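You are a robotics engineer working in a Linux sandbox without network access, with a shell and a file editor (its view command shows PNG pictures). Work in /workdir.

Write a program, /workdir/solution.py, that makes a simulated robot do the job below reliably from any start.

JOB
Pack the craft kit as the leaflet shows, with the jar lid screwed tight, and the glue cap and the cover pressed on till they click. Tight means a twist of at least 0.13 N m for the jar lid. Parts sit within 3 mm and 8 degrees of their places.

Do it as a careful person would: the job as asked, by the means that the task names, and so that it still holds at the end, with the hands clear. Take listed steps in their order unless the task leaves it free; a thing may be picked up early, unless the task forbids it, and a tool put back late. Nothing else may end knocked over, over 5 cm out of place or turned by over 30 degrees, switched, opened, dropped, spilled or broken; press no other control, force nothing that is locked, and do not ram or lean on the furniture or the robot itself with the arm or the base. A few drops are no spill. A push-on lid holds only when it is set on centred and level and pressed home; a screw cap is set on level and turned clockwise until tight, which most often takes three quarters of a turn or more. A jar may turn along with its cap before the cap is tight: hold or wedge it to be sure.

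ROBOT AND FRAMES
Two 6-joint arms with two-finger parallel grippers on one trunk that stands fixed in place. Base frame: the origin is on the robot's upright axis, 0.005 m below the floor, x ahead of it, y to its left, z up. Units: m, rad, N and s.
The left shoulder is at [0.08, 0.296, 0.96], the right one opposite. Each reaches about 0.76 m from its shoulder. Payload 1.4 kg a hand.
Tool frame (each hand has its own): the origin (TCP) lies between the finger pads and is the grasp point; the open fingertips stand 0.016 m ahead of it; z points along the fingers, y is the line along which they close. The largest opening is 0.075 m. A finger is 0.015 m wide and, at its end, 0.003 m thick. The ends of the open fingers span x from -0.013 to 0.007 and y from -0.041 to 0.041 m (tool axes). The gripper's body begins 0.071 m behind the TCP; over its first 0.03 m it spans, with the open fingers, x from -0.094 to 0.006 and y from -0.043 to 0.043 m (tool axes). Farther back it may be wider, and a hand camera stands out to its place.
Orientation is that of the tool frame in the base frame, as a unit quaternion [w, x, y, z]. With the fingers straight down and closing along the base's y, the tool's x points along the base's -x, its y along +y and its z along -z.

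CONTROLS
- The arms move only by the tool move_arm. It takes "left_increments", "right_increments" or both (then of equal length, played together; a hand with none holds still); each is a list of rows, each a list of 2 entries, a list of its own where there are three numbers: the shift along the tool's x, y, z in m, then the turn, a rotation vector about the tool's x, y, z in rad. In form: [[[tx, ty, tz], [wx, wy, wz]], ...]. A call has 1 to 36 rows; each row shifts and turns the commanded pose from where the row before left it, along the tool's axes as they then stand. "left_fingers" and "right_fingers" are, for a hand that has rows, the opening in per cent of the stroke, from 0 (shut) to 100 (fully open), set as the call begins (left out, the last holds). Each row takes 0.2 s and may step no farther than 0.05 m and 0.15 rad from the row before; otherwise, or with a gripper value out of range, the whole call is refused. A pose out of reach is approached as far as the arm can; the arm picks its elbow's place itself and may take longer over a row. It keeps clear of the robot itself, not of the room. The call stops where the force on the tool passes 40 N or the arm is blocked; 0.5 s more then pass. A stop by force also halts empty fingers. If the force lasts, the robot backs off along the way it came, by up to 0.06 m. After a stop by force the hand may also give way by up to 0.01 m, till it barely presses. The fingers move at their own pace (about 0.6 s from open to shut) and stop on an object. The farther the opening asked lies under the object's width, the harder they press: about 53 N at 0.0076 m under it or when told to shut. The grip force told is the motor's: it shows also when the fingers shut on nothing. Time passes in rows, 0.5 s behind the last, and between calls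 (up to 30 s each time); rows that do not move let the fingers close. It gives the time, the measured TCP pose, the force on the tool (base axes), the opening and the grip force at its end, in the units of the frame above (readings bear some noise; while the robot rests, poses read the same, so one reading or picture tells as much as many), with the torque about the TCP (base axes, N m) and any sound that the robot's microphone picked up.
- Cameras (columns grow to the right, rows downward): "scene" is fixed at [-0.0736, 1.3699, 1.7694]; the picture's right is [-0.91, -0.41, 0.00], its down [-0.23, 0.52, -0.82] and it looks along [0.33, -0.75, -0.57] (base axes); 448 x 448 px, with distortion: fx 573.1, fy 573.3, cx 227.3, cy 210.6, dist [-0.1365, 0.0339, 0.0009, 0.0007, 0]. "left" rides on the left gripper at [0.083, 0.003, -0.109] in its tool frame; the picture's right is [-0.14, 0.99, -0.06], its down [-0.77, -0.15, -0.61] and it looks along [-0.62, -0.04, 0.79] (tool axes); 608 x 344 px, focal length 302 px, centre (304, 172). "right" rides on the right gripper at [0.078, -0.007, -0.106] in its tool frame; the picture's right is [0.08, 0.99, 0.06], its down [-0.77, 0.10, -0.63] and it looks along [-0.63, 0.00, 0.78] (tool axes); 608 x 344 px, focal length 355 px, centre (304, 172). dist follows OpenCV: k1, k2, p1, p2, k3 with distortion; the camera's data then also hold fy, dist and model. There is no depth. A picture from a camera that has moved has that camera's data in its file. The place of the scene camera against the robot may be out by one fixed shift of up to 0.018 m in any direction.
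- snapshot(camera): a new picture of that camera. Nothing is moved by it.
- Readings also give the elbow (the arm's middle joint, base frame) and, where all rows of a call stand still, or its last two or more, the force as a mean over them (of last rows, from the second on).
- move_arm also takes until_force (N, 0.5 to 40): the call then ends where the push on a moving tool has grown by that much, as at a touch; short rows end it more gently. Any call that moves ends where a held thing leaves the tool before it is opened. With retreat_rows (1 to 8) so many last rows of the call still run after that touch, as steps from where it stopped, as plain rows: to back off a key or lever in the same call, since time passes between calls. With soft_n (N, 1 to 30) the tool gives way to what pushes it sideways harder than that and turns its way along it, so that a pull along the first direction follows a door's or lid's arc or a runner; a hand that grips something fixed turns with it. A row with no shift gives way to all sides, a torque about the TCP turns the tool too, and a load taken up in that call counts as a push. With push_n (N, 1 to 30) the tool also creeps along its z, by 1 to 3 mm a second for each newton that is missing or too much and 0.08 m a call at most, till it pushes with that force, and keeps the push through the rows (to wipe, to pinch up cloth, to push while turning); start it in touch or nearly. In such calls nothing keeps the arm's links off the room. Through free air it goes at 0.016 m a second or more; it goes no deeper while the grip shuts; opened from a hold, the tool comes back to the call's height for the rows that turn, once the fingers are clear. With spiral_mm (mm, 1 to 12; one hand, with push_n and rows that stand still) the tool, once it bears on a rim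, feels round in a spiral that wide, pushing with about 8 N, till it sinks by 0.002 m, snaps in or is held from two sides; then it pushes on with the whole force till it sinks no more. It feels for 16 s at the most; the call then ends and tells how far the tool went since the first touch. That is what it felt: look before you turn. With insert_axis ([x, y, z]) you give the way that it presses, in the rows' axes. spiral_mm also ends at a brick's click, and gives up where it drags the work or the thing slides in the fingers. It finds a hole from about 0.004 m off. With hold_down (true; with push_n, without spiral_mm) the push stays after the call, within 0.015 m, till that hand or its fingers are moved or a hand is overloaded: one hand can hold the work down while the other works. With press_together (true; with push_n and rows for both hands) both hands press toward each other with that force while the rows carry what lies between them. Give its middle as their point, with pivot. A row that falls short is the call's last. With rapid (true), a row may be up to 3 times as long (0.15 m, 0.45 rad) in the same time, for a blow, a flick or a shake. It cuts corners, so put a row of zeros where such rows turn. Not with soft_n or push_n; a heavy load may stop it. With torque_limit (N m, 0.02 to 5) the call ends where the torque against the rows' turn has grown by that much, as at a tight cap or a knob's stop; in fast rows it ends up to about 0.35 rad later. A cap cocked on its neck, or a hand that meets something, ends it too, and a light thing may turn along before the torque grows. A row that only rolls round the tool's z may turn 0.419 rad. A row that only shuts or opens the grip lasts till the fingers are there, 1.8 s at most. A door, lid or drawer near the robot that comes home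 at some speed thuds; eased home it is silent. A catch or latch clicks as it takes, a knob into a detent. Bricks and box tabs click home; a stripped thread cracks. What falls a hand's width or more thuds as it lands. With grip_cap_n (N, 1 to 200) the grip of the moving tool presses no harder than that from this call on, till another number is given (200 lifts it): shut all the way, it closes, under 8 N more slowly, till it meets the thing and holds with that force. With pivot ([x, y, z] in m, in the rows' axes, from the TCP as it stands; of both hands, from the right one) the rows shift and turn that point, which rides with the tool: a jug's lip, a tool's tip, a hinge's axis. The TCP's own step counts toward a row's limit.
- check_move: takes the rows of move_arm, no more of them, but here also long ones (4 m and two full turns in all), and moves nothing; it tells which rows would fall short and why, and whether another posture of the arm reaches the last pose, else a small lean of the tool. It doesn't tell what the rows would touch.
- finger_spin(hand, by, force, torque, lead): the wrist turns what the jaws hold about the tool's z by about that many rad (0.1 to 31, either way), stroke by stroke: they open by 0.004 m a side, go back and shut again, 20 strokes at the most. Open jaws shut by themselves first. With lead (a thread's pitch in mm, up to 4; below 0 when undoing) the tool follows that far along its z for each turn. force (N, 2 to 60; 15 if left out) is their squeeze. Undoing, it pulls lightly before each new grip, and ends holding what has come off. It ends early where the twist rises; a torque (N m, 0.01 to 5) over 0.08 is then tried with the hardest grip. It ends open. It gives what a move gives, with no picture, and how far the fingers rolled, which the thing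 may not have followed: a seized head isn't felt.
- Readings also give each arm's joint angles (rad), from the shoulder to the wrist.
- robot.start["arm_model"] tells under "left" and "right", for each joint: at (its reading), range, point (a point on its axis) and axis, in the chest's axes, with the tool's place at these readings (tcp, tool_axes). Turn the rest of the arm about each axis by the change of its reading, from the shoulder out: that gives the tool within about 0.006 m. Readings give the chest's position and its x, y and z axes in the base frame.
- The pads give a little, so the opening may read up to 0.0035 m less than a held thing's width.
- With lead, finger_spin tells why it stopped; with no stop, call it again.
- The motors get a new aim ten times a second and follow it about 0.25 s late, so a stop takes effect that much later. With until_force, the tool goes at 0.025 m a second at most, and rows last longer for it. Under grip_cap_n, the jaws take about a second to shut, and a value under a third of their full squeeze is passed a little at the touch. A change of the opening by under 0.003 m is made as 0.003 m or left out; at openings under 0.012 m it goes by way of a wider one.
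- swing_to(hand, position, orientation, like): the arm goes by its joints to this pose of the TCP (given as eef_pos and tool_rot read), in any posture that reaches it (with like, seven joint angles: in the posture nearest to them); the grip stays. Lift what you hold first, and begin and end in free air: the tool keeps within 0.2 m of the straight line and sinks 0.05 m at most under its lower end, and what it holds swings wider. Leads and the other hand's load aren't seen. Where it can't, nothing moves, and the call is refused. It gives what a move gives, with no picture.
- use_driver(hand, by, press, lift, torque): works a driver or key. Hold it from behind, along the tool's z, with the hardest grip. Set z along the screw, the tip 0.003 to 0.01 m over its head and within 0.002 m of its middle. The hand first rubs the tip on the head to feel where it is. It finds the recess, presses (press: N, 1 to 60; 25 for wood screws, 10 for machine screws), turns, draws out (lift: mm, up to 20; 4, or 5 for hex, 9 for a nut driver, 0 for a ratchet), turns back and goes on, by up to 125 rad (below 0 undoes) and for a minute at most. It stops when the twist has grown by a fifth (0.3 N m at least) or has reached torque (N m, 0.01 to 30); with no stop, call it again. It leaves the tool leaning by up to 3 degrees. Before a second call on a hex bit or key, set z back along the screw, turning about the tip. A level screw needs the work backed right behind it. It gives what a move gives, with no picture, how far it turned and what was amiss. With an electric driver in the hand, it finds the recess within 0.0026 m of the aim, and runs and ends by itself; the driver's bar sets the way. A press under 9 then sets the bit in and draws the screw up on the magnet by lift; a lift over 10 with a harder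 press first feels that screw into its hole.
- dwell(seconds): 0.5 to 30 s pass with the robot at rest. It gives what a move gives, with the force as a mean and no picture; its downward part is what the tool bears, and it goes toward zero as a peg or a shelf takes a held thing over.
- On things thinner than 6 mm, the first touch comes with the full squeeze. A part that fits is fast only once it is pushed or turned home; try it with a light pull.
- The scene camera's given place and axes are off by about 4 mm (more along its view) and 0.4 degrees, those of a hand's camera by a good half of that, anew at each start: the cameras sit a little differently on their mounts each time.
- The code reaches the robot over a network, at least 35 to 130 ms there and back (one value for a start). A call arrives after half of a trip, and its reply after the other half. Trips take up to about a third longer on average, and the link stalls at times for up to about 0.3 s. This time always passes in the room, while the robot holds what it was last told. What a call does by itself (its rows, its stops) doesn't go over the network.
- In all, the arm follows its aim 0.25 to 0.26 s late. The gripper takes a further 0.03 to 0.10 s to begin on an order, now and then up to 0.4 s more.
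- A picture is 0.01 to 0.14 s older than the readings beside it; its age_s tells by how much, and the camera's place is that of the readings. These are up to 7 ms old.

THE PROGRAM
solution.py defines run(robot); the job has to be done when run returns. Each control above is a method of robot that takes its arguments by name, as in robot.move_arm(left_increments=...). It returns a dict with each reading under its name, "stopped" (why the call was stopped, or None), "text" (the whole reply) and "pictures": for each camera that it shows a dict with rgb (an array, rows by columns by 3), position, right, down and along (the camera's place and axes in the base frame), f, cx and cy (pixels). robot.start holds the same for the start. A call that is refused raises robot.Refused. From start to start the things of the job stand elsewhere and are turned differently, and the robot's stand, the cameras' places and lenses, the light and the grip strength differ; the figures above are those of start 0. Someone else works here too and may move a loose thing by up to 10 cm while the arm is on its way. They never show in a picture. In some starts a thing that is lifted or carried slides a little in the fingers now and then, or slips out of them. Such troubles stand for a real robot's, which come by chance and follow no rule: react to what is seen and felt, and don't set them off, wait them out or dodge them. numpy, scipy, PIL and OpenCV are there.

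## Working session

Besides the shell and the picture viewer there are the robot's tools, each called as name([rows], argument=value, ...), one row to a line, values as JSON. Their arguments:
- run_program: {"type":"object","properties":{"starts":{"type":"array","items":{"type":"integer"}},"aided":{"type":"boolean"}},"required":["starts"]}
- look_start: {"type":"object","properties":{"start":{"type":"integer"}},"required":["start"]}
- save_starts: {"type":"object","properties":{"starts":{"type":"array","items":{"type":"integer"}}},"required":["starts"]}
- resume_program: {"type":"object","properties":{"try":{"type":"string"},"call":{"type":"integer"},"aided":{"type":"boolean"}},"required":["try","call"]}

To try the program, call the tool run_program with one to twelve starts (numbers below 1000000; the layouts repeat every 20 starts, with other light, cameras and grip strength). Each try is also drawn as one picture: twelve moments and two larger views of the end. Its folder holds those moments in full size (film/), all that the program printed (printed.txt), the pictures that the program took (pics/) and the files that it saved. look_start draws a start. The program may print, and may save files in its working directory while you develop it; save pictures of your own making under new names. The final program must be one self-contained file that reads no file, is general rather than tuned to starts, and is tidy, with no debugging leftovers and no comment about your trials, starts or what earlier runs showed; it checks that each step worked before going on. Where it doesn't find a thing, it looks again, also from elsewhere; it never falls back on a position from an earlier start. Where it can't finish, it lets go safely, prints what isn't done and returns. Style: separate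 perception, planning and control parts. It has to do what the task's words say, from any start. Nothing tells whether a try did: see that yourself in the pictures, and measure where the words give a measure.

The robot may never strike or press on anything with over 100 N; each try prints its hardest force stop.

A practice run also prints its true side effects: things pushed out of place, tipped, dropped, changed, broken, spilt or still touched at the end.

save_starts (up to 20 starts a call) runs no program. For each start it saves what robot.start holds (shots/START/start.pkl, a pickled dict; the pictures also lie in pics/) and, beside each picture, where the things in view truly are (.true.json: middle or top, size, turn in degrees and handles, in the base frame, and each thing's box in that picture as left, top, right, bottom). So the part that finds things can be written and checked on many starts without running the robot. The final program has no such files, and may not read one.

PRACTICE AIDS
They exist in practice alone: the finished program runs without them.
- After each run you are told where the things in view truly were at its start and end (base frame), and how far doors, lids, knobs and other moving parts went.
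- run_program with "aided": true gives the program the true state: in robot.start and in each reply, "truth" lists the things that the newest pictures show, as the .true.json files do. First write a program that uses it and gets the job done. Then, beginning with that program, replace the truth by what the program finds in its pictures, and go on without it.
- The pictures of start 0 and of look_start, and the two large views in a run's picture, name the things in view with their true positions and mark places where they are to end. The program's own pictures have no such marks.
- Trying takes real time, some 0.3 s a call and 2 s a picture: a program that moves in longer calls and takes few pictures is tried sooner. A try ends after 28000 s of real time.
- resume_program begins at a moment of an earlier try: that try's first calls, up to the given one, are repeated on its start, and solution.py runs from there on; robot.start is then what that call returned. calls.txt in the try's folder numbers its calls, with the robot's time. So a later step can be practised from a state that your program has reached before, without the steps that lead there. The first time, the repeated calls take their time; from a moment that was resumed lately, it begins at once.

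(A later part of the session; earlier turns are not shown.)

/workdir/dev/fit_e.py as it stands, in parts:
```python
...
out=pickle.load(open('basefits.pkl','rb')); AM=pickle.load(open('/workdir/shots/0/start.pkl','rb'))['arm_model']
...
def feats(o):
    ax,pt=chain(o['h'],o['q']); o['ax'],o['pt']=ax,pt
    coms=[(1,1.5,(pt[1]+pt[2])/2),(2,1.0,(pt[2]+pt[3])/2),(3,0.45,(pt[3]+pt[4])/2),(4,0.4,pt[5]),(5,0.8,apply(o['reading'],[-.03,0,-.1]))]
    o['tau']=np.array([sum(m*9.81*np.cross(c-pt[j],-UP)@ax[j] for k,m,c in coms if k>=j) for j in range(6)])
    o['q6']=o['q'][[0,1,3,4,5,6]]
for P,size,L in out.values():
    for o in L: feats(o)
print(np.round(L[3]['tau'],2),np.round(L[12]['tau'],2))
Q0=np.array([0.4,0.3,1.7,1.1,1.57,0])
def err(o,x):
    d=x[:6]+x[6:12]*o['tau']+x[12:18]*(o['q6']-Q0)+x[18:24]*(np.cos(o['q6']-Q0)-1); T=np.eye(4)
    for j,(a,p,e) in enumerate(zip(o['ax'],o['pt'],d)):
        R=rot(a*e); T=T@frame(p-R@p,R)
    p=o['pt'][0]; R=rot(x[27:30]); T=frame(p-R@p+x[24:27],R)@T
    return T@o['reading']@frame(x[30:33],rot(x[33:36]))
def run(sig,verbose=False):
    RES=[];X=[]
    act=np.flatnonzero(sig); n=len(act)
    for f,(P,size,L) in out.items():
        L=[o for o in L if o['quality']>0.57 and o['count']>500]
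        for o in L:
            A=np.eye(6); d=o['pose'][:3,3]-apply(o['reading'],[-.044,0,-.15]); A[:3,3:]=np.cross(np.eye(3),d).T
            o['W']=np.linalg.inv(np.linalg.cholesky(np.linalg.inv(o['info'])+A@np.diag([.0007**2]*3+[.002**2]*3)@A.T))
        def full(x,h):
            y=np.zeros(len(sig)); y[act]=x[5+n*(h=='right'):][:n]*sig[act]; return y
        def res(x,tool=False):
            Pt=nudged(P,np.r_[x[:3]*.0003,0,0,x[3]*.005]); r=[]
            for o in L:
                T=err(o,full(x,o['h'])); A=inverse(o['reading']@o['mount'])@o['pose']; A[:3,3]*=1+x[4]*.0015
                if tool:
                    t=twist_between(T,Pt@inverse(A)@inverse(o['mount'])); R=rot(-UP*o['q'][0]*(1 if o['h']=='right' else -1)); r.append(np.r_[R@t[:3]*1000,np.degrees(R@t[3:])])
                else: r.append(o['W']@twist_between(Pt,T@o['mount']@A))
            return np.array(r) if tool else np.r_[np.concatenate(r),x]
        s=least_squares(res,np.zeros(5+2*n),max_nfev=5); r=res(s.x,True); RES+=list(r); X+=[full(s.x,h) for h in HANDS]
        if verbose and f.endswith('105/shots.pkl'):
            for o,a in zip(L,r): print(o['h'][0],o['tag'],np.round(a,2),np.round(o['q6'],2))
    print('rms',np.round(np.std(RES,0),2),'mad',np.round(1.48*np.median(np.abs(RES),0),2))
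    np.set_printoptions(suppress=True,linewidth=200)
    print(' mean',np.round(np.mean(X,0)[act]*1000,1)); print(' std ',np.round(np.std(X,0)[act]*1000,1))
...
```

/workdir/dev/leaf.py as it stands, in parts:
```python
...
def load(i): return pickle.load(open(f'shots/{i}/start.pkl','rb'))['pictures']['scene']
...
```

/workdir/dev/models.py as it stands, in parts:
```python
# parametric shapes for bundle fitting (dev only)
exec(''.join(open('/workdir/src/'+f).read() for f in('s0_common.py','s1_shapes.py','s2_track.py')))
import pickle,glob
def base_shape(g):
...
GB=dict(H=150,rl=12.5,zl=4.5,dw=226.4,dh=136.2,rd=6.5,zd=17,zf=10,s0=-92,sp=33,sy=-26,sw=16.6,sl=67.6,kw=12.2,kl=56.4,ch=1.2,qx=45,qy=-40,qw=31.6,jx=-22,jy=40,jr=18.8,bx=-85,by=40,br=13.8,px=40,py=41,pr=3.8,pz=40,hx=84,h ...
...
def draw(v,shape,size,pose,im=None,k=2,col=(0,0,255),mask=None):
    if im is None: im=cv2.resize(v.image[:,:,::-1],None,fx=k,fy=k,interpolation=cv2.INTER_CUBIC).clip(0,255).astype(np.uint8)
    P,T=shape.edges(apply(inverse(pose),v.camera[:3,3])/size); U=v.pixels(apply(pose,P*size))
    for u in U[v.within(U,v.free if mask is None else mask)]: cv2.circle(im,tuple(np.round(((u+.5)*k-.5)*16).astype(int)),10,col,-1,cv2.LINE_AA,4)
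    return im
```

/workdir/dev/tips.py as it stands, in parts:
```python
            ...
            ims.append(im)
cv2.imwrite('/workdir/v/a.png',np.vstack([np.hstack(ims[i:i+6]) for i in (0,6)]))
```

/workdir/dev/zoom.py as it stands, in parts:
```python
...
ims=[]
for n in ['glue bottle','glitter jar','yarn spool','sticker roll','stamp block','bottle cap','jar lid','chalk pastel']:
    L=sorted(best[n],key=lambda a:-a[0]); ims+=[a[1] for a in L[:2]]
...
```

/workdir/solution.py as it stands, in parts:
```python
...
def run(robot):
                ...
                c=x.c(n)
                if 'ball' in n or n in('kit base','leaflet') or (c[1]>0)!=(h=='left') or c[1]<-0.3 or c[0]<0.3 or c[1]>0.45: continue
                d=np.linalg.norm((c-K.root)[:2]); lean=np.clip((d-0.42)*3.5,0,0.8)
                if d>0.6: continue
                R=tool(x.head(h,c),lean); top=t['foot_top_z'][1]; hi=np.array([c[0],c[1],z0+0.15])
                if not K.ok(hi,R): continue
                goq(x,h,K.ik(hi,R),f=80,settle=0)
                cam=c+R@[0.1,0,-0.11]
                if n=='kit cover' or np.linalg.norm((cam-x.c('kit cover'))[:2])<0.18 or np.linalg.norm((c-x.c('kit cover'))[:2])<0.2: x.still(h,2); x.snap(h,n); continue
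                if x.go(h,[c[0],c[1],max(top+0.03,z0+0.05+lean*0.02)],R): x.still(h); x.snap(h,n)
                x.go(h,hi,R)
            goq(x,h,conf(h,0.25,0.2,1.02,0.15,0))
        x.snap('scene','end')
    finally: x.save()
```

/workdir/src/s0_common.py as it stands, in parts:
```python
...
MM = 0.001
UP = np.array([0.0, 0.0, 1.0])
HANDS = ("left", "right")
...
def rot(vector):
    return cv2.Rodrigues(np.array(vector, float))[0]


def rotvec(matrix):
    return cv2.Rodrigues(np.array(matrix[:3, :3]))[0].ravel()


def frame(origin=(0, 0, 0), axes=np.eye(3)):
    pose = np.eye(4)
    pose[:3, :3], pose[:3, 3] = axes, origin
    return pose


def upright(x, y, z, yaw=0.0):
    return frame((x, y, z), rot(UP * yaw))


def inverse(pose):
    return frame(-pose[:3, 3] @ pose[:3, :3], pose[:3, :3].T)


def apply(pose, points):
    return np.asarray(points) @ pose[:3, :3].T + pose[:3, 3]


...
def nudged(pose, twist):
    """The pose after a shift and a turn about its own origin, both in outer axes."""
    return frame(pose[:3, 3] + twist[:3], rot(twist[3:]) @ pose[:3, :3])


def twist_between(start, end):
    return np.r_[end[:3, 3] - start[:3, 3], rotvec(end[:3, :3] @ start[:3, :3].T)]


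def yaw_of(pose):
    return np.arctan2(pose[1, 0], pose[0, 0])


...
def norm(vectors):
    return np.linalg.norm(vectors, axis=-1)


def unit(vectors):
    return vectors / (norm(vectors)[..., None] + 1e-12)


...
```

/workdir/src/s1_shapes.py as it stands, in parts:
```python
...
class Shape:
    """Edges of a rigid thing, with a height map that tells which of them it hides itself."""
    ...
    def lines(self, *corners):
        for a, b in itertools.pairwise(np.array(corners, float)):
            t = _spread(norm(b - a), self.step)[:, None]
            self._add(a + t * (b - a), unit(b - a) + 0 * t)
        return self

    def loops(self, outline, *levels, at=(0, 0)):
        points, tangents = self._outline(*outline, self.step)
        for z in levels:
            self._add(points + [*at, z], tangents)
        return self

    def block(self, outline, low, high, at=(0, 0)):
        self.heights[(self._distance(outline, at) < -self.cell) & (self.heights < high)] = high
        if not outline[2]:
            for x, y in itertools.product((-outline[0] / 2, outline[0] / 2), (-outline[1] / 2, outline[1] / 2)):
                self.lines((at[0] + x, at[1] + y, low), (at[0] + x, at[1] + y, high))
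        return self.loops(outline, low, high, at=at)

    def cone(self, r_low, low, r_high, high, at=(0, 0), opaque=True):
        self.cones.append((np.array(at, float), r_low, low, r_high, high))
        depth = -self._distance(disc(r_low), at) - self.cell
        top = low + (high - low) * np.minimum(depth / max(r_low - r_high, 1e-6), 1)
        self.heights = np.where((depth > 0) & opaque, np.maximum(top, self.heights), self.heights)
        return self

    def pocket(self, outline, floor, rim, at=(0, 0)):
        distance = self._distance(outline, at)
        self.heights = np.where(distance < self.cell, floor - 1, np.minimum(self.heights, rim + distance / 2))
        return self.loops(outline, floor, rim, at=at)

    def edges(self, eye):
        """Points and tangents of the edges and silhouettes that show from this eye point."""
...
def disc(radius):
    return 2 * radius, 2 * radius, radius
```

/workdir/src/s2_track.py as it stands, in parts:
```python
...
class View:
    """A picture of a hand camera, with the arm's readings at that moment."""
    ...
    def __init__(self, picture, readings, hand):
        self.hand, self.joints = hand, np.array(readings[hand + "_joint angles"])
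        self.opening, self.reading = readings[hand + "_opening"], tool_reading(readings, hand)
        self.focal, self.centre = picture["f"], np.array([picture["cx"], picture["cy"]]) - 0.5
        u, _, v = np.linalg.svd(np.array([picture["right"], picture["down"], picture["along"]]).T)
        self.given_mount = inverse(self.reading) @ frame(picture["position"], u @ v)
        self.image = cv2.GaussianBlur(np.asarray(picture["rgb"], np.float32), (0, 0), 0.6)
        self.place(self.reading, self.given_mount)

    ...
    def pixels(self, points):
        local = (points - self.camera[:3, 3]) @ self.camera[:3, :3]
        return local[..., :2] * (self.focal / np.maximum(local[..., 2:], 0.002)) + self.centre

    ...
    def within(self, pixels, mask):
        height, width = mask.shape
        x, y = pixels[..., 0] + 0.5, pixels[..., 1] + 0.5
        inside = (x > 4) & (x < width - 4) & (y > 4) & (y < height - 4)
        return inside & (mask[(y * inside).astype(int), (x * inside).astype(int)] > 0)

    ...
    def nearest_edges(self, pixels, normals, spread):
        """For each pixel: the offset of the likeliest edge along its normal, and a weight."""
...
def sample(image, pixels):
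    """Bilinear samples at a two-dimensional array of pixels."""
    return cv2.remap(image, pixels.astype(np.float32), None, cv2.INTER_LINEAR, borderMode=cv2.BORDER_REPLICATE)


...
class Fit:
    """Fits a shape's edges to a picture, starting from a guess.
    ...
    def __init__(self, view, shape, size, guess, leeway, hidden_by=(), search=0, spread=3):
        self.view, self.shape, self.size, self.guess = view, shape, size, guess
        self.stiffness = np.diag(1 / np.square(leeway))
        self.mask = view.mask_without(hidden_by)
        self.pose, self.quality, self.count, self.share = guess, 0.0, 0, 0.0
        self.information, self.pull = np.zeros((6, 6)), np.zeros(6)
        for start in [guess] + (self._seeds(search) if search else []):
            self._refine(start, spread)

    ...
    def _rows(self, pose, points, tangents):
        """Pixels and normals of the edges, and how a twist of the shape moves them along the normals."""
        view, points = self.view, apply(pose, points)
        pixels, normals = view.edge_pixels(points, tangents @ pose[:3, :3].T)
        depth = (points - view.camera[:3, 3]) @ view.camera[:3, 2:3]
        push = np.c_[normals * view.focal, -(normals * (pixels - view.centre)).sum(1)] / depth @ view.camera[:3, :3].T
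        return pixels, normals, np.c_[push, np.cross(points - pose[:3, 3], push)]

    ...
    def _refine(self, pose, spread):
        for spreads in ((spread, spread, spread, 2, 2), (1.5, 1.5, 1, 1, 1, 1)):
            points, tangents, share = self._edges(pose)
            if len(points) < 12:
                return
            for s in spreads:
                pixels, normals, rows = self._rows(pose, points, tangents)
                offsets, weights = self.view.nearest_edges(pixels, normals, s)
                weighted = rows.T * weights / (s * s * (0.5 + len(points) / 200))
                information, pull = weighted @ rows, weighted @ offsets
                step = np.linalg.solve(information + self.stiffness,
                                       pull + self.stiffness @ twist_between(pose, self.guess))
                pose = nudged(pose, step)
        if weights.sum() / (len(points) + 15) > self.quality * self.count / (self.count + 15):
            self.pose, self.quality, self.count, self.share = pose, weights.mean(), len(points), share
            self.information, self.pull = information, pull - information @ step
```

```bash
cd /workdir/dev; python - <<'E'
s=open('fit_e.py').read()
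s=s.replace("x[18:24]*(np.cos(o['q6']-Q0)-1)","x[18:24]*o['dir']+x[36:42]*np.tanh(o['tau']/0.1)")
s=s.replace("for P,size,L in out.values():\n    for o in L: feats(o)","""for f,(P,size,L) in out.items():
    S=pickle.load(open(f,'rb')); last={}; D={}; d={h:np.zeros(6) for h in HANDS}
    for i,s in enumerate(S):
        h=s['cam']
        if h=='scene': continue
        q=np.array(s['st'][h+'_joint angles'])[[0,1,3,4,5,6]]; d[h]=np.clip(d[h]+(q-last.get(h,q))/0.01,-1,1); last[h]=q; D[i]=d[h]
    for o in L: feats(o); o['dir']=D[o['i']]""")
s=s.replace("o['quality']>0.57 and o['count']>500","o['quality']>0.6 and o['count']>600")
s=s[:s.index("z=[0]*6")]+"""z=[0]*6
run(np.array([.03]*6+z*3+[.02]*3+[0]*3+z+z))
run(np.array([.03]*6+[0,.003,.003,.01,.01,0]+z+z+[.02]*3+[0,.01,0]+[0]*3+[.004]*3+z))
run(np.array([.03]*6+[0,.003,.003,.01,.01,0]+z+[.003]*6+[.02]*3+[0]*3+[0]*3+[.004]*3+[0,0,0,.003,.003,.003]))
run(np.array([.03]*6+[0,.003,.003,.01,.01,0]+[.01]*6+[.003]*6+[.02]*3+[.01]*3+[.01]*3+[.01]*3+[0,0,0,.003,.003,.003]))
"""
open('fit_e.py','w').write(s)
E
time python fit_e.py
```

```text
[ 0.    5.27  5.39  0.08 -0.11  0.  ] [ 0.    7.3   5.53  0.36 -0.04  0.01]
rms [1.3  2.22 1.78 0.38 0.33 0.21] mad [1.01 1.91 1.39 0.36 0.33 0.2 ]
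 mean [-1.8 12.2  1.  -0.2  0.3 -7.6 -0.4 -1.8  5. ]
 std  [ 9.3 10.4 11.8 37.6 20.1 29.4  9.5  4.   2.4]
rms [1.16 1.59 1.36 0.27 0.17 0.16] mad [0.73 1.3  0.86 0.17 0.13 0.17]
 mean [ -1.3  -2.1   2.9   5.3  -3.   -4.6   0.9   1.2   6.6   1.9   2.9  -1.2  -0.6 -15.6   0.2   1.9   0.4]
 std  [ 9.2  7.6  8.3 37.1 21.7 28.7  0.3  0.4  2.3  5.2  9.4  2.8  2.1  6.4  2.4  2.7  0.9]
rms [1.17 1.65 1.5  0.32 0.18 0.17] mad [0.73 1.18 1.01 0.28 0.13 0.12]
 mean [-1.8 -9.9  1.7  3.8  1.3 -7.1  0.9  1.   4.8  0.8 -2.1 -1.2 -0.2 -0.3 -0.8 -0.8  1.4 -1.5  1.4  0.   0.7  0.2  0.1 -0.1 -0.3]
 std  [ 9.4  8.9  9.1 35.  20.9 28.3  0.4  1.   2.6  2.7  0.5  0.8  0.7  0.5  1.1  0.8  9.3  3.1  1.6  2.4  2.4  0.9  1.   1.3  1.4]
rms [1.04 1.28 1.29 0.24 0.16 0.12] mad [0.41 0.65 0.62 0.13 0.11 0.09]
 mean [ -1.8  -2.    1.8   7.7  -3.4  -4.8   0.8   0.6   3.    1.5   2.3  -0.3  -0.4  -1.2  -1.9   0.1  -2.1  -0.8  -0.3  -0.3  -0.6  -0.6   2.6  -1.5  -1.5   0.  -11.8   0.5   0.9  -0.1  -1.7   0.1   0.4
  -0.    0.4   0.7  -0.1]
 std  [ 8.2  6.   6.7 32.6 22.6 26.1  0.2  0.5  2.1  1.1  2.5  1.7  2.1  1.9  1.9  0.7  0.5  0.5  0.5  0.4  0.6  0.7  9.   3.1  2.   4.1  4.5  0.8  0.5  0.2  1.4  2.7  3.   3.   0.5  0.6  0.7]
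real	0m30.960s
user	0m38.560s
sys	0m0.139s
```

```bash
cd /workdir/src; python - <<'E'
s=open('s2_track.py').read()
s=s.replace("self.information, self.pull = np.zeros((6, 6)), np.zeros(6)","self.covariance = np.diag(np.square(leeway))")
s=s.replace("""                information, pull = weighted @ rows, weighted @ offsets
                step = np.linalg.solve(information + self.stiffness,
                                       pull + self.stiffness @ twist_between(pose, self.guess))
                pose = nudged(pose, step)
""","""                covariance = np.linalg.inv(weighted @ rows + self.stiffness)
                pull = weighted @ offsets + self.stiffness @ twist_between(pose, self.guess)
                pose = nudged(pose, covariance @ pull)
""")
s=s.replace("            self.information, self.pull = information, pull - information @ step\n","            self.covariance = covariance\n")
s=s.replace("""self.hand, self.joints = hand, np.array(readings[hand + "_joint angles"])""","self.hand, self.joints = hand, joint_reading(readings, hand)")
open('s2_track.py','w').write(s)
E
cat >> s0_common.py <<'E'
# ======================================================================================
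# Arm kinematics. Joints: yaw, shoulder, elbow, wrist pitch, wrist side, roll.
# ======================================================================================

INWARD = {"left": -1, "right": 1}
ROOT = {hand: np.array([0.06, -0.3 * INWARD[hand], 0.96]) for hand in HANDS}
SHOULDER, UPPER_ARM, FOREARM, WRIST, HAND, TCP_OFFSET, ELBOW_ZERO = 0.02, 0.264, 0.2522, 0.0739, 0.1664, 0.044, 0.24


def joint_reading(readings, hand):
    q, sign = readings[hand + "_joint angles"], INWARD[hand]
    return np.array([sign * q[0], q[1], q[3] - ELBOW_ZERO, q[4], sign * (np.pi / 2 - q[5]), sign * q[6]])


def turns(axis, angles):
    """Rotation matrices about the x, y or z axis (0, 1, 2) for an array of angles."""
    i, j = (axis + 1) % 3, (axis + 2) % 3
    result = np.zeros(np.shape(angles) + (3, 3))
    result[..., axis, axis] = 1
    result[..., i, i] = result[..., j, j] = np.cos(angles)
    result[..., j, i], result[..., i, j] = np.sin(angles), -np.sin(angles)
    return result


def frames(origins, axes):
    poses = np.zeros(axes.shape[:-2] + (4, 4))
    poses[..., :3, :3], poses[..., :3, 3], poses[..., 3, 3] = axes, origins, 1
    return poses


def forward(hand, joints):
    """Tool poses, and the places of shoulder, elbow and both wrist joints, for an array of postures."""
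    yaw, shoulder, elbow, pitch, side, roll = np.moveaxis(joints, -1, 0)
    heading, pitch = turns(2, yaw), shoulder + elbow + ELBOW_ZERO + pitch
    chain = [ROOT[hand] + SHOULDER * heading[..., 0]]
    for length, angle in ((UPPER_ARM, shoulder), (FOREARM, shoulder + elbow), (WRIST, pitch)):
        chain.append(chain[-1] + length * (heading @ turns(1, angle))[..., 2])
    axes = heading @ turns(1, pitch) @ turns(0, -side) @ turns(2, roll)
    return frames(chain[-1] + axes @ [TCP_OFFSET, 0, HAND], axes), np.stack(chain, -2)


def backward(hand, poses):
    """Postures for an array of tool poses; out of reach the elbow comes out straight."""
    wrist = poses[..., :3, 3] - poses[..., :3, :3] @ [TCP_OFFSET, 0, HAND] - ROOT[hand]
    yaw = np.arctan2(wrist[..., 1], wrist[..., 0])
    axes = turns(2, -yaw) @ poses[..., :3, :3]
    side = np.arcsin(np.clip(axes[..., 1, 2], -1, 1))
    pitch = np.arctan2(axes[..., 0, 2], axes[..., 2, 2]) % (2 * np.pi)
    out, up = norm(wrist[..., :2]) - SHOULDER - WRIST * np.sin(pitch), wrist[..., 2] - WRIST * np.cos(pitch)
    elbow = np.arccos(np.clip((out**2 + up**2 - UPPER_ARM**2 - FOREARM**2) / (2 * UPPER_ARM * FOREARM), -1, 1))
    shoulder = np.arctan2(out, up) - np.arctan2(FOREARM * np.sin(elbow), UPPER_ARM + FOREARM * np.cos(elbow))
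    rest = turns(0, side) @ turns(1, -pitch) @ axes
    roll = np.arctan2(rest[..., 1, 0], rest[..., 0, 0])
    return np.stack([yaw, shoulder, elbow, pitch - shoulder - elbow - ELBOW_ZERO, side, roll], -1)


E
cat > s3_calib.py <<'E'
class Calibration:
    """Kalman filter over the arms' errors, the kit's scale and the base's pose, fed with sightings of the base."""

    ARM = {"left": slice(0, 12), "right": slice(12, 24)}  # joint offsets, sag per lever, camera turn
    TRUNK, BASE, SCALE = slice(24, 30), slice(30, 34), 34
    CHEST = frame((0, 0, 0.96))
    PLAY = np.diag(np.square([0.001, 0.0012, 0.001, 0.003, 0.003, 0.003]))

    def __init__(self):
        arm = [0] * 6 + [0.01, 0.01, 0.05] + [0] * 3
        arm_spread = [0.012] * 3 + [0.04, 0.03, 0.03] + [0.015, 0.015, 0.05] + [0.003] * 3
        self.state = np.array(2 * arm + [0, 0, 0, 0, -0.01, 0] + [0.5, 0, 0.74, 0] + [0.97])
        self.covariance = np.diag(np.square(2 * arm_spread + [0.01, 0.004, 0.003, 0.006, 0.01, 0.003] +
                                            [1, 1, 0.015, 3] + [0.03]))
        self.mounts = {}

    @property
    def base(self):
        return upright(*self.state[self.BASE])

    @property
    def table(self):
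        return self.state[self.BASE][2]

    @property
    def size(self):
        """Metres per nominal millimetre of the kit."""
        return self.state[self.SCALE] * MM

    def _trunk(self, state):
        return nudged(self.CHEST, state[self.TRUNK]) @ inverse(self.CHEST)

    def _joint_errors(self, hand, joints, state):
        arm = state[self.ARM[hand]]
        tool, chain = forward(hand, joints)
        middle = tool[..., :3, 3] + tool[..., :3, :3] @ [-0.03, 0, -0.12]
        levers = ((middle[..., None, :] - chain[..., :3, :]) * turns(2, joints[..., 0])[..., None, :, 0]).sum(-1)
        return arm[:6] + (levers * arm[6:9]) @ np.eye(6)[1:4]

    def tool_at(self, hand, joints, state=None):
        """Where the tool truly is at these joint readings."""
        state = self.state if state is None else state
        return self._trunk(state) @ forward(hand, joints + self._joint_errors(hand, joints, state))[0]

    def joints_for(self, hand, poses):
        """The joint readings at which the tool truly is at these poses."""
        joints = backward(hand, inverse(self._trunk(self.state)) @ poses)
        readings = joints - self._joint_errors(hand, joints, self.state)
        readings[..., 2] *= joints[..., 2] > 0
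        return readings

    def true_tool(self, hand, joints, reading, state=None):
        return self.tool_at(hand, joints, state) @ inverse(forward(hand, joints)[0]) @ reading

    def _rig(self, view, state):
        mount = frame(axes=rot(state[self.ARM[view.hand]][9:])) @ self.mounts.get(view.hand, view.given_mount)
        return self.true_tool(view.hand, view.joints, view.reading, state), mount

    def place(self, view):
        view.place(*self._rig(view, self.state))
        return view

    def see_fingers(self, view):
        """Measures where the camera sits against the fingertips."""
        fingers = Shape(2, 2, 0, 0, 1, 1.0)
        for side in (-1, 1):
            fingers.lines(*((np.array(FINGERTIP) + [0, view.opening / 2 / MM, 0]) * [1, side, 1]))
        view.place(np.eye(4), view.given_mount)
        view.free[:] = 1
        fit = Fit(view, fingers, MM, np.eye(4), [0.003] * 3 + [1e-5] * 3, search=18)
        if fit.quality > 0.55:
            self.mounts[view.hand] = inverse(fit.pose) @ view.given_mount

    def loosen_base(self, spread, pose=None):
        """Allows for the base having moved by about this much, to the pose if one is given."""
        index = self.BASE.start + np.array([0, 1, 3])
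        if pose is not None:
            self.state[index] = pose[0, 3], pose[1, 3], yaw_of(pose)
        self.covariance[index, index] += np.square([spread, spread, 8 * spread])

    def see_base(self, view, fit, gate=60):
        """Takes a sighting in, unless it is at odds with what is known."""
        seen = inverse(view.camera) @ fit.pose

        def miss(state):
            tool, mount = self._rig(view, state)
            scaled = frame(seen[:3, 3] * state[self.SCALE] * MM / fit.size, seen[:3, :3])
            return twist_between(upright(*state[self.BASE]), tool @ mount @ scaled)

        lever = np.eye(6)
        lever[:3, 3:] = np.cross(np.eye(3), fit.pose[:3, 3] - view.camera[:3, 3]).T
        noise, state = fit.covariance + lever @ self.PLAY @ lever.T, self.state
        for _ in range(2):
            here = miss(state)
            slope = np.array([miss(state + step) - here for step in 1e-4 * np.eye(len(state))]).T / 1e-4
            surprise = -here - slope @ (self.state - state)
            weight = np.linalg.inv(slope @ self.covariance @ slope.T + noise)
            gain = self.covariance @ slope.T @ weight
            state = self.state + gain @ surprise
        if surprise @ weight @ surprise > gate:
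            return False
        covariance = self.covariance - gain @ slope @ self.covariance
        self.state, self.covariance = state, (covariance + covariance.T) / 2
        return True


E
python - <<'E'
s=open('/workdir/src/s0_common.py').read()
s=s.replace('''    return cv2.Rodrigues(np.array(matrix[:3, :3]))[0].ravel()''','''    sine = np.array([matrix[2, 1] - matrix[1, 2], matrix[0, 2] - matrix[2, 0], matrix[1, 0] - matrix[0, 1]]) / 2
    return unit(sine) * np.arctan2(norm(sine), (np.trace(matrix[:3, :3]) - 1) / 2)''')
open('/workdir/src/s0_common.py','w').write(s)
E
cat > s1b_kit.py <<'E'
FINGERTIP = [(-26.8, 0, -10), (-6.6, 0, 16), (5.3, 0, 16), (5.3, 2.7, 16), (5.3, 7.8, -12)]


E
cd ../dev; sed -i "s/'s1_shapes.py','s2_track.py'/'s1_shapes.py','s1b_kit.py','s2_track.py','s3_calib.py'/" models.py; cat > fit_c.py <<'E'
from models import *
B=base_shape(GB); out={}
for f in sorted(glob.glob('/workdir/runs/010_*/shots.pkl')):
    S=pickle.load(open(f,'rb')); C=Calibration(); E=[];rej=0
    t=[t for s in S for t in s['truth'] if t['name']=='kit base'][0]; P=upright(*t['centre'][:2],t['foot_top_z'][0],np.radians(t['yaw']))
    C.loosen_base(0.1,P)
    for s in sorted(S,key=lambda s:s['tag'] not in('start','park','survey')):
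        h=s['cam']
        if h=='scene': continue
        v=View(s['pic'],s['st'],h)
        if h not in C.mounts: C.see_fingers(v)
        C.place(v); early=s['tag'] in('start','park','survey')
        F=Fit(v,B,C.size,C.base,[.03]*3+[.06]*3,search=50,spread=5) if early else Fit(v,B,C.size,C.base,[.005]*3+[.02]*3,search=10)
        if F.count<300 or F.quality<0.5: continue
        F=Fit(v,B,C.size,F.pose,[.02]*3+[.06]*3,search=6*early)
        if not early: E.append(twist_between(v.tool,C.base@inverse(F.pose)@v.tool)*([1000]*3+[57.3]*3))
        else: early_s=(C.size*240/t['size'][0]-1)*100
        rej+=not C.see_base(v,F)
    out[f]=(C.state,C.mounts)
    print(f[-13:-10],'rej',rej,'base',np.round(twist_between(P,C.base)[[0,1,2,5]]*1000,1),'scale%',round(early_s,2),round((C.size*240/t['size'][0]-1)*100,2),'pred rms',np.round(np.sqrt(np.mean(np.square(E),0)),1),'max',np.round(np.abs(E).max(0),1))
pickle.dump(out,open('calib.pkl','wb'))
E
time python fit_c.py
```

```text
100 rej 0 base [ -2.   -3.2   0.8 -15. ] scale% 0.19 0.04 pred rms [1.2 1.4 1.2 0.2 0.4 0.1] max [2.9 3.3 2.8 0.4 1.3 0.3]
101 rej 0 base [-10.3  13.5   2.8  19.2] scale% -0.22 -0.24 pred rms [1.1 2.1 1.2 0.2 0.1 0.2] max [2.1 5.5 2.7 0.4 0.3 0.4]
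102 rej 0 base [14.1  2.1  0.6  5.9] scale% -0.7 -0.61 pred rms [1.1 1.5 0.7 0.3 0.1 0.2] max [2.3 2.8 1.4 0.4 0.3 0.3]
103 rej 0 base [ 5.2 18.6  0.8 32.6] scale% -0.66 -0.29 pred rms [1.6 1.5 1.4 0.2 0.2 0.2] max [3.1 3.2 3.1 0.4 0.4 0.3]
104 rej 0 base [  3.5 -18.   -2.3 -40.6] scale% -0.26 0.06 pred rms [0.8 1.9 1.1 0.2 0.2 0.2] max [1.5 3.4 2.9 0.5 0.6 0.3]
105 rej 0 base [-6.3  6.2  1.5 14.4] scale% -0.42 -0.21 pred rms [0.7 0.9 0.8 0.2 0.2 0.1] max [1.4 2.6 1.4 0.5 0.4 0.3]
106 rej 0 base [-9.6  1.1  0.9  8.1] scale% 0.09 0.14 pred rms [1.3 1.2 1.2 0.2 0.2 0.2] max [3.6 2.5 3.8 0.4 0.4 0.4]
107 rej 0 base [ 2.8  7.4 -1.3 11.4] scale% -0.46 -0.21 pred rms [0.9 1.  0.8 0.1 0.1 0.2] max [1.8 2.  1.9 0.2 0.3 0.4]
118 rej 0 base [-3.9  2.2  1.6 10.3] scale% -0.06 -0.18 pred rms [1.3 1.2 0.7 0.2 0.2 0.2] max [3.2 2.6 1.6 0.7 0.3 0.4]
119 rej 0 base [ -3.6  -1.1   1.2 -10.9] scale% -0.15 -0.03 pred rms [0.9 0.9 0.6 0.1 0.2 0.1] max [1.3 1.6 1.  0.4 0.3 0.3]
real	1m18.820s
user	1m18.734s
sys	0m0.511s
```

```bash
cd /workdir/dev; cat >> models.py <<'E'
def load(f,tags=None):
    """calibrated views with truth poses mapped into the believed frame"""
    S=pickle.load(open(f,'rb')); C=Calibration(); C.state,C.mounts=pickle.load(open('/workdir/dev/calib.pkl','rb'))[f]; V=[]
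    t=[t for s in S for t in s['truth'] if t['name']=='kit base'][0]; G=C.base@inverse(upright(*t['centre'][:2],t['foot_top_z'][0],np.radians(t['yaw'])))
    for s in S:
        if s['cam']=='scene' or (tags and s['tag'] not in tags): continue
        v=C.place(View(s['pic'],s['st'],s['cam'])); v.tag=s['tag']
        v.truth=[(t['name'],G@upright(*t['centre'][:2],t['foot_top_z'][0],np.radians(t.get('yaw') or 0))) for t in s['truth']]
        for n,p in v.truth: p[2,3]=C.table
        V.append(v)
    return C,V
E
cat > fit_p.py <<'E'
from models import *
import models,sys
def chalk(g):
    s=Shape(66,15,0,15,2).block((g['l'],g['w'],0),g['z0'],g['h'])
    for x in(-g['b'],g['b']): s.lines((x,-7.6,1),(x,-7.6,15),(x,7.6,15),(x,7.6,1))
    return s
def stamp(g): return Shape(30,30,0,27,4).block((g['w'],g['w'],0),g['z0'],g['h']).loops(disc(g['r']),g['hd'])
def spool(g): return Shape(34,34,17,42,0).cone(g['ry'],4,g['ry'],38).cone(g['r'],38,g['r'],g['h']).loops(disc(g['r']),g['z0'],g['z1'],g['z2'],g['h']).loops(disc(g['ri']),g['h']-.5)
def roll(g): return Shape(42,42,21,20,0).cone(g['r'],0,g['r'],g['h']).loops(disc(g['r']),g['z0'],g['h']).pocket(disc(g['ri']),0,g['hi'])
def bottle(g): return Shape(26,26,13,60,0).cone(g['r'],0,g['r'],g['h']).cone(g['r']-1,g['h'],g['rn'],g['zn']).cone(g['rn'],g['zn'],g['rn'],g['zm']).cone(g['rn'],g['zm'],g['rt'],g['zt']).loops(disc(g['r']),g['z0'],g['z1'],g['z2'],g['h']).loops(disc(g['rn']),g['zn'])
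def jar(g): return Shape(36,36,18,43,0).cone(g['r'],0,g['r'],32,opaque=False).cone(g['rg'],2,g['rg'],g['zg']).loops(disc(g['rg']),g['z1'],g['zg']).loops(disc(g['rn']),g['h'])
def cap(g): return Shape(17.6,17.6,8.8,20,0).cone(g['r'],0,g['rt'],g['h']).loops(disc(g['r']),g['z0']).loops(disc(g['rt']),g['h'])
def lid(g): return Shape(37,37,18.5,11,0).cone(g['r'],0,g['r'],g['h']).loops(disc(g['r']),g['z0'],g['h'])
def cover(g): return Shape(234.6,144.3,10,101.5,2,2.5).block((g['l'],g['w'],0),g['z0'],g['h']).loops((g['L'],g['W'],g['r']),g['zr']).loops((g['Lt'],g['Wt'],g['r']),g['zt'])
M={'chalk pastel':(chalk,dict(l=65.5,w=14.6,z0=.3,h=14.7,b=11)),'stamp block':(stamp,dict(w=29.5,z0=3,h=26.6,r=5.7,hd=27)),
'yarn spool':(spool,dict(ry=16.5,r=16.8,z0=.3,z1=4,z2=38,h=41.7,ri=4.6)),'sticker roll':(roll,dict(r=21,z0=.2,h=19.8,ri=12.2,hi=19.3)),
'glue bottle':(bottle,dict(r=13,h=40,rn=5,zn=46,zm=52,rt=2,zt=60,z0=.5,z1=7,z2=11)),'glitter jar':(jar,dict(r=18,rg=16,zg=31,z1=2,rn=16.5,h=43)),
'bottle cap':(cap,dict(r=8.6,rt=8,h=19.7,z0=.2)),'jar lid':(lid,dict(r=18.4,h=10.7,z0=.2)),'kit cover':(cover,dict(l=65,w=15,z0=81,h=101,L=233,W=143,r=10,zr=1.5,Lt=231,Wt=141,zt=80))}
O={n:[] for n in M}
for f in sorted(glob.glob('/workdir/runs/010_*/shots.pkl')):
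    C,V=load(f)
    for v in V:
        v.image=v.image.astype(np.float16)
        for n,p in v.truth:
            if n in M and norm(p[:3,3]-v.camera[:3,3])<(0.33 if n!='kit cover' else 0.5) and v.within(v.pixels(p[:3,3]+UP*.01),v.free): O[n].append((v,C.size,p))
ims=[]
for n,(fn,g) in M.items():
    L=[]; s=fn(g); g0=dict(g); lee=[.004,.004,.0012,.004,.004,.03]
    for v,size,p in sorted(O[n],key=lambda o:norm(o[2][:3,3]-o[0].camera[:3,3]))[:45]:
        v.image=v.image.astype(np.float32)
        if n=='chalk pastel': p=p@upright(0,0,0,np.pi/2)
        F=Fit(v,s,size,p,lee,search=10)
        if F.share>0.7: L.append([v,size,p,F])
    q=np.median([o[3].quality for o in L]); L=[o for o in L if o[3].quality>q*0.85]
    for o in L: o[2]=upright(*o[3].pose[:2,3],o[2][2,3],yaw_of(o[3].pose))
    for it in range(7):
        names=list(g); H=np.eye(len(g))*1.;b=np.zeros(len(g)); s=fn(g); S2=[fn({**g,k:g[k]+1e-5}) for k in names]
        for o in L:
            v,size,p,_=o; F=o[3]=Fit(v,s,size,p,lee,spread=2); eye=apply(inverse(F.pose),v.camera[:3,3])/size
            P,T=s.edges(eye); P2=[x.edges(eye)[0] for x in S2]
            if any(x.shape!=P.shape for x in P2): continue
            u,nn,J=F._rows(F.pose,P*size,T); off,w=v.nearest_edges(u,nn,2.5 if it<3 else 1.2); w=w*v.within(u,v.free)
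            D=np.array([((x-P)*size*J[:,:3]).sum(1)/1e-5 for x in P2]).T; A=(J.T*w)@J+F.stiffness; B=(J.T*w)@D
            H+=(D.T*w)@D-B.T@np.linalg.solve(A,B); b+=(D.T*w)@off-B.T@np.linalg.solve(A,(J.T*w)@off+F.stiffness@twist_between(F.pose,p))
        for k,d in zip(names,np.linalg.solve(H,b)): g[k]+=d
    print(n,len(L),{k:round(float(x),1) for k,x in g.items()},np.round(np.percentile([o[3].quality for o in L],[0,10,50]),2),'dz',np.round(np.mean([twist_between(o[2],o[3].pose)[2] for o in L])*1000,1))
    for v,size,p,F in L[:4:3]:
        im=draw(v,fn(g),size,F.pose,k=4); U=v.pixels(apply(F.pose,s.hull*size))*4; c=(U.max(0)+U.min(0))/2; k=280/(U.max(0)-U.min(0)).max()
        ims.append(cv2.warpAffine(im,np.array([[-k,0,150+k*c[0]],[0,-k,150+k*c[1]]]),(300,300)))
    for o in L: o[0].image=o[0].image.astype(np.float16)
cv2.imwrite('/workdir/v/a.png',np.vstack([np.hstack(ims[i:i+6]) for i in (0,6,12)]))
E
time python fit_p.py
```

```text
chalk pastel 40 {'l': 65.9, 'w': 14.8, 'z0': -0.6, 'h': 13.4, 'b': 11.5} [0.56 0.58 0.63] dz 0.3
stamp block 17 {'w': 29.6, 'z0': -0.4, 'h': 24.6, 'r': 6.1, 'hd': 25.8} [0.46 0.57 0.64] dz -0.2
yarn spool 19 {'ry': 16.5, 'r': 17.0, 'z0': -0.0, 'z1': 3.4, 'z2': 37.7, 'h': 41.8, 'ri': 5.3} [0.34 0.54 0.59] dz -0.2
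sticker roll 19 {'r': 21.1, 'z0': -1.0, 'h': 18.7, 'ri': 12.1, 'hi': 18.2} [0.6  0.62 0.72] dz 0.2
glue bottle 12 {'r': 11.7, 'h': 43.6, 'rn': 3.5, 'zn': 49.3, 'zm': 57.7, 'rt': 0.5, 'zt': 63.0, 'z0': 8.3, 'z1': 15.3, 'z2': 15.3} [0.39 0.41 0.5 ] dz 0.6
glitter jar 23 {'r': 19.1, 'rg': 14.6, 'zg': 32.8, 'z1': 2.2, 'rn': 16.9, 'h': 42.8} [0.28 0.33 0.37] dz 0.0
bottle cap 19 {'r': 8.8, 'rt': 8.0, 'h': 13.5, 'z0': -5.8} [0.37 0.45 0.63] dz -0.3
jar lid 14 {'r': 18.5, 'h': 9.0, 'z0': -1.2} [0.65 0.66 0.75] dz -0.0
kit cover 17 {'l': 66.0, 'w': 12.3, 'z0': 83.1, 'h': 103.8, 'L': 226.5, 'W': 136.2, 'r': 7.7, 'zr': 5.3, 'Lt': 227.7, 'Wt': 136.0, 'zt': 79.8} [0.45 0.46 0.52] dz 0.8
real	0m23.578s
user	0m23.053s
sys	0m0.620s
```

View /workdir/v/a.png

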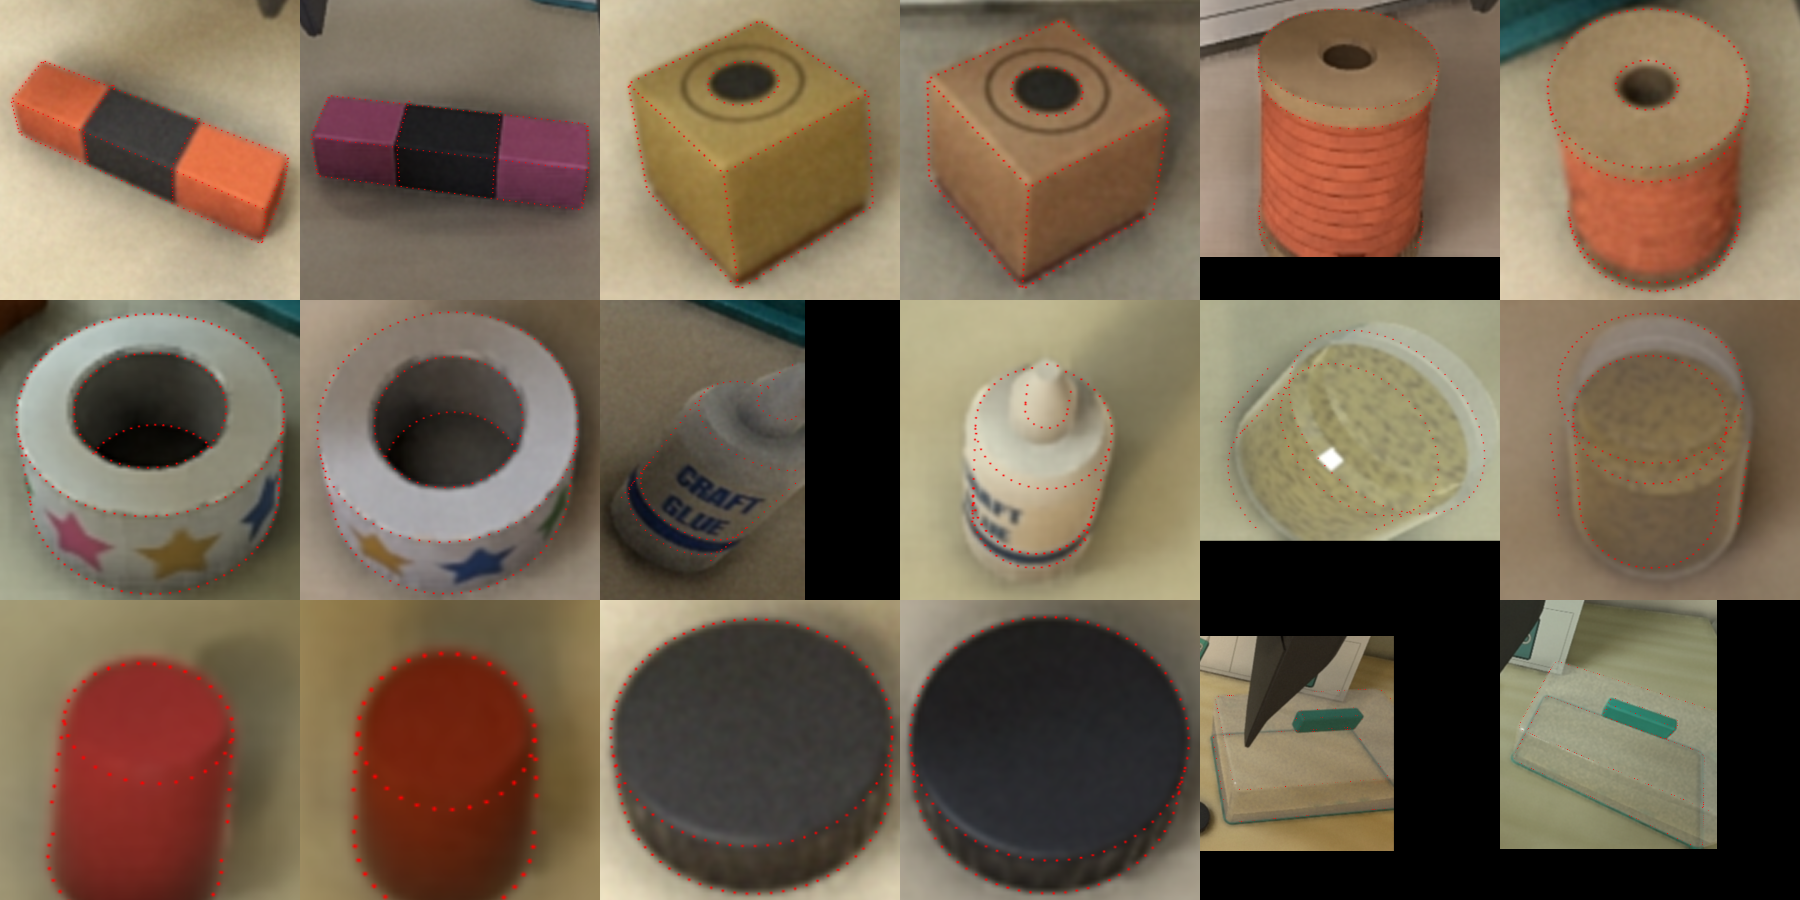

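```bash
cd /workdir/dev; cat > side.py <<'E'
from models import *
O={'glue bottle':[],'glitter jar':[],'kit cover':[]}
for f in sorted(glob.glob('/workdir/runs/010_*/shots.pkl')):
    C,V=load(f)
    for v in V:
        for n,p in v.truth:
            if n not in O: continue
            d=p[:3,3]+UP*.03-v.camera[:3,3]; el=np.arcsin(-unit(d)[2]); r=unit(np.cross(d,UP))
            if n=='kit cover':
                for sx in(-1,1):
                  for sy in(-1,1):
                    c=apply(p,np.array([sx*110,sy*65,10])*C.size); u=v.pixels(c); dd=norm(c-v.camera[:3,3])
                    if v.within(u+np.array([[50,50],[-50,-50],[50,-50],[-50,50]]),v.free).all():
                        O[n].append((dd,cv2.warpAffine(v.image[:,:,::-1].copy(),np.array([[-3.5,0,225+3.5*u[0]],[0,-3.5,260+3.5*u[1]]]),(450,420),flags=cv2.INTER_CUBIC).clip(0,255).astype(np.uint8)))
                continue
            X,Z=np.meshgrid(np.arange(-25,25,1/6),np.arange(65,-10,-1/6)); U=v.pixels(p[:3,3]+(X[...,None]*r+Z[...,None]*UP)*C.size)
            if v.within(U[40:,50:-50],v.free).mean()<0.98: continue
            im=sample(v.image,U)[:,:,::-1]; m=np.median(im,(0,1)); im=((im/m-1)*250+140).clip(0,255).astype(np.uint8).copy()
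            for z in range(0,61,10):
                for x in range(-20,21,10): cv2.circle(im,((x+25)*6,(65-z)*6),1,(0,0,255),-1)
            cv2.putText(im,f'{np.degrees(el):.0f}',(3,15),0,.5,(0,0,255)); O[n].append((norm(d)*(0.2+np.sin(el)**2),im))
S=lambda n,k:[o[1] for o in sorted(O[n],key=lambda o:o[0])[:k]]
cv2.imwrite('/workdir/v/a.png',np.vstack([np.hstack(S('glue bottle',3)+S('glitter jar',3)),np.hstack(S('kit cover',4))]))
E
python side.py
```

```text
(no output)
```

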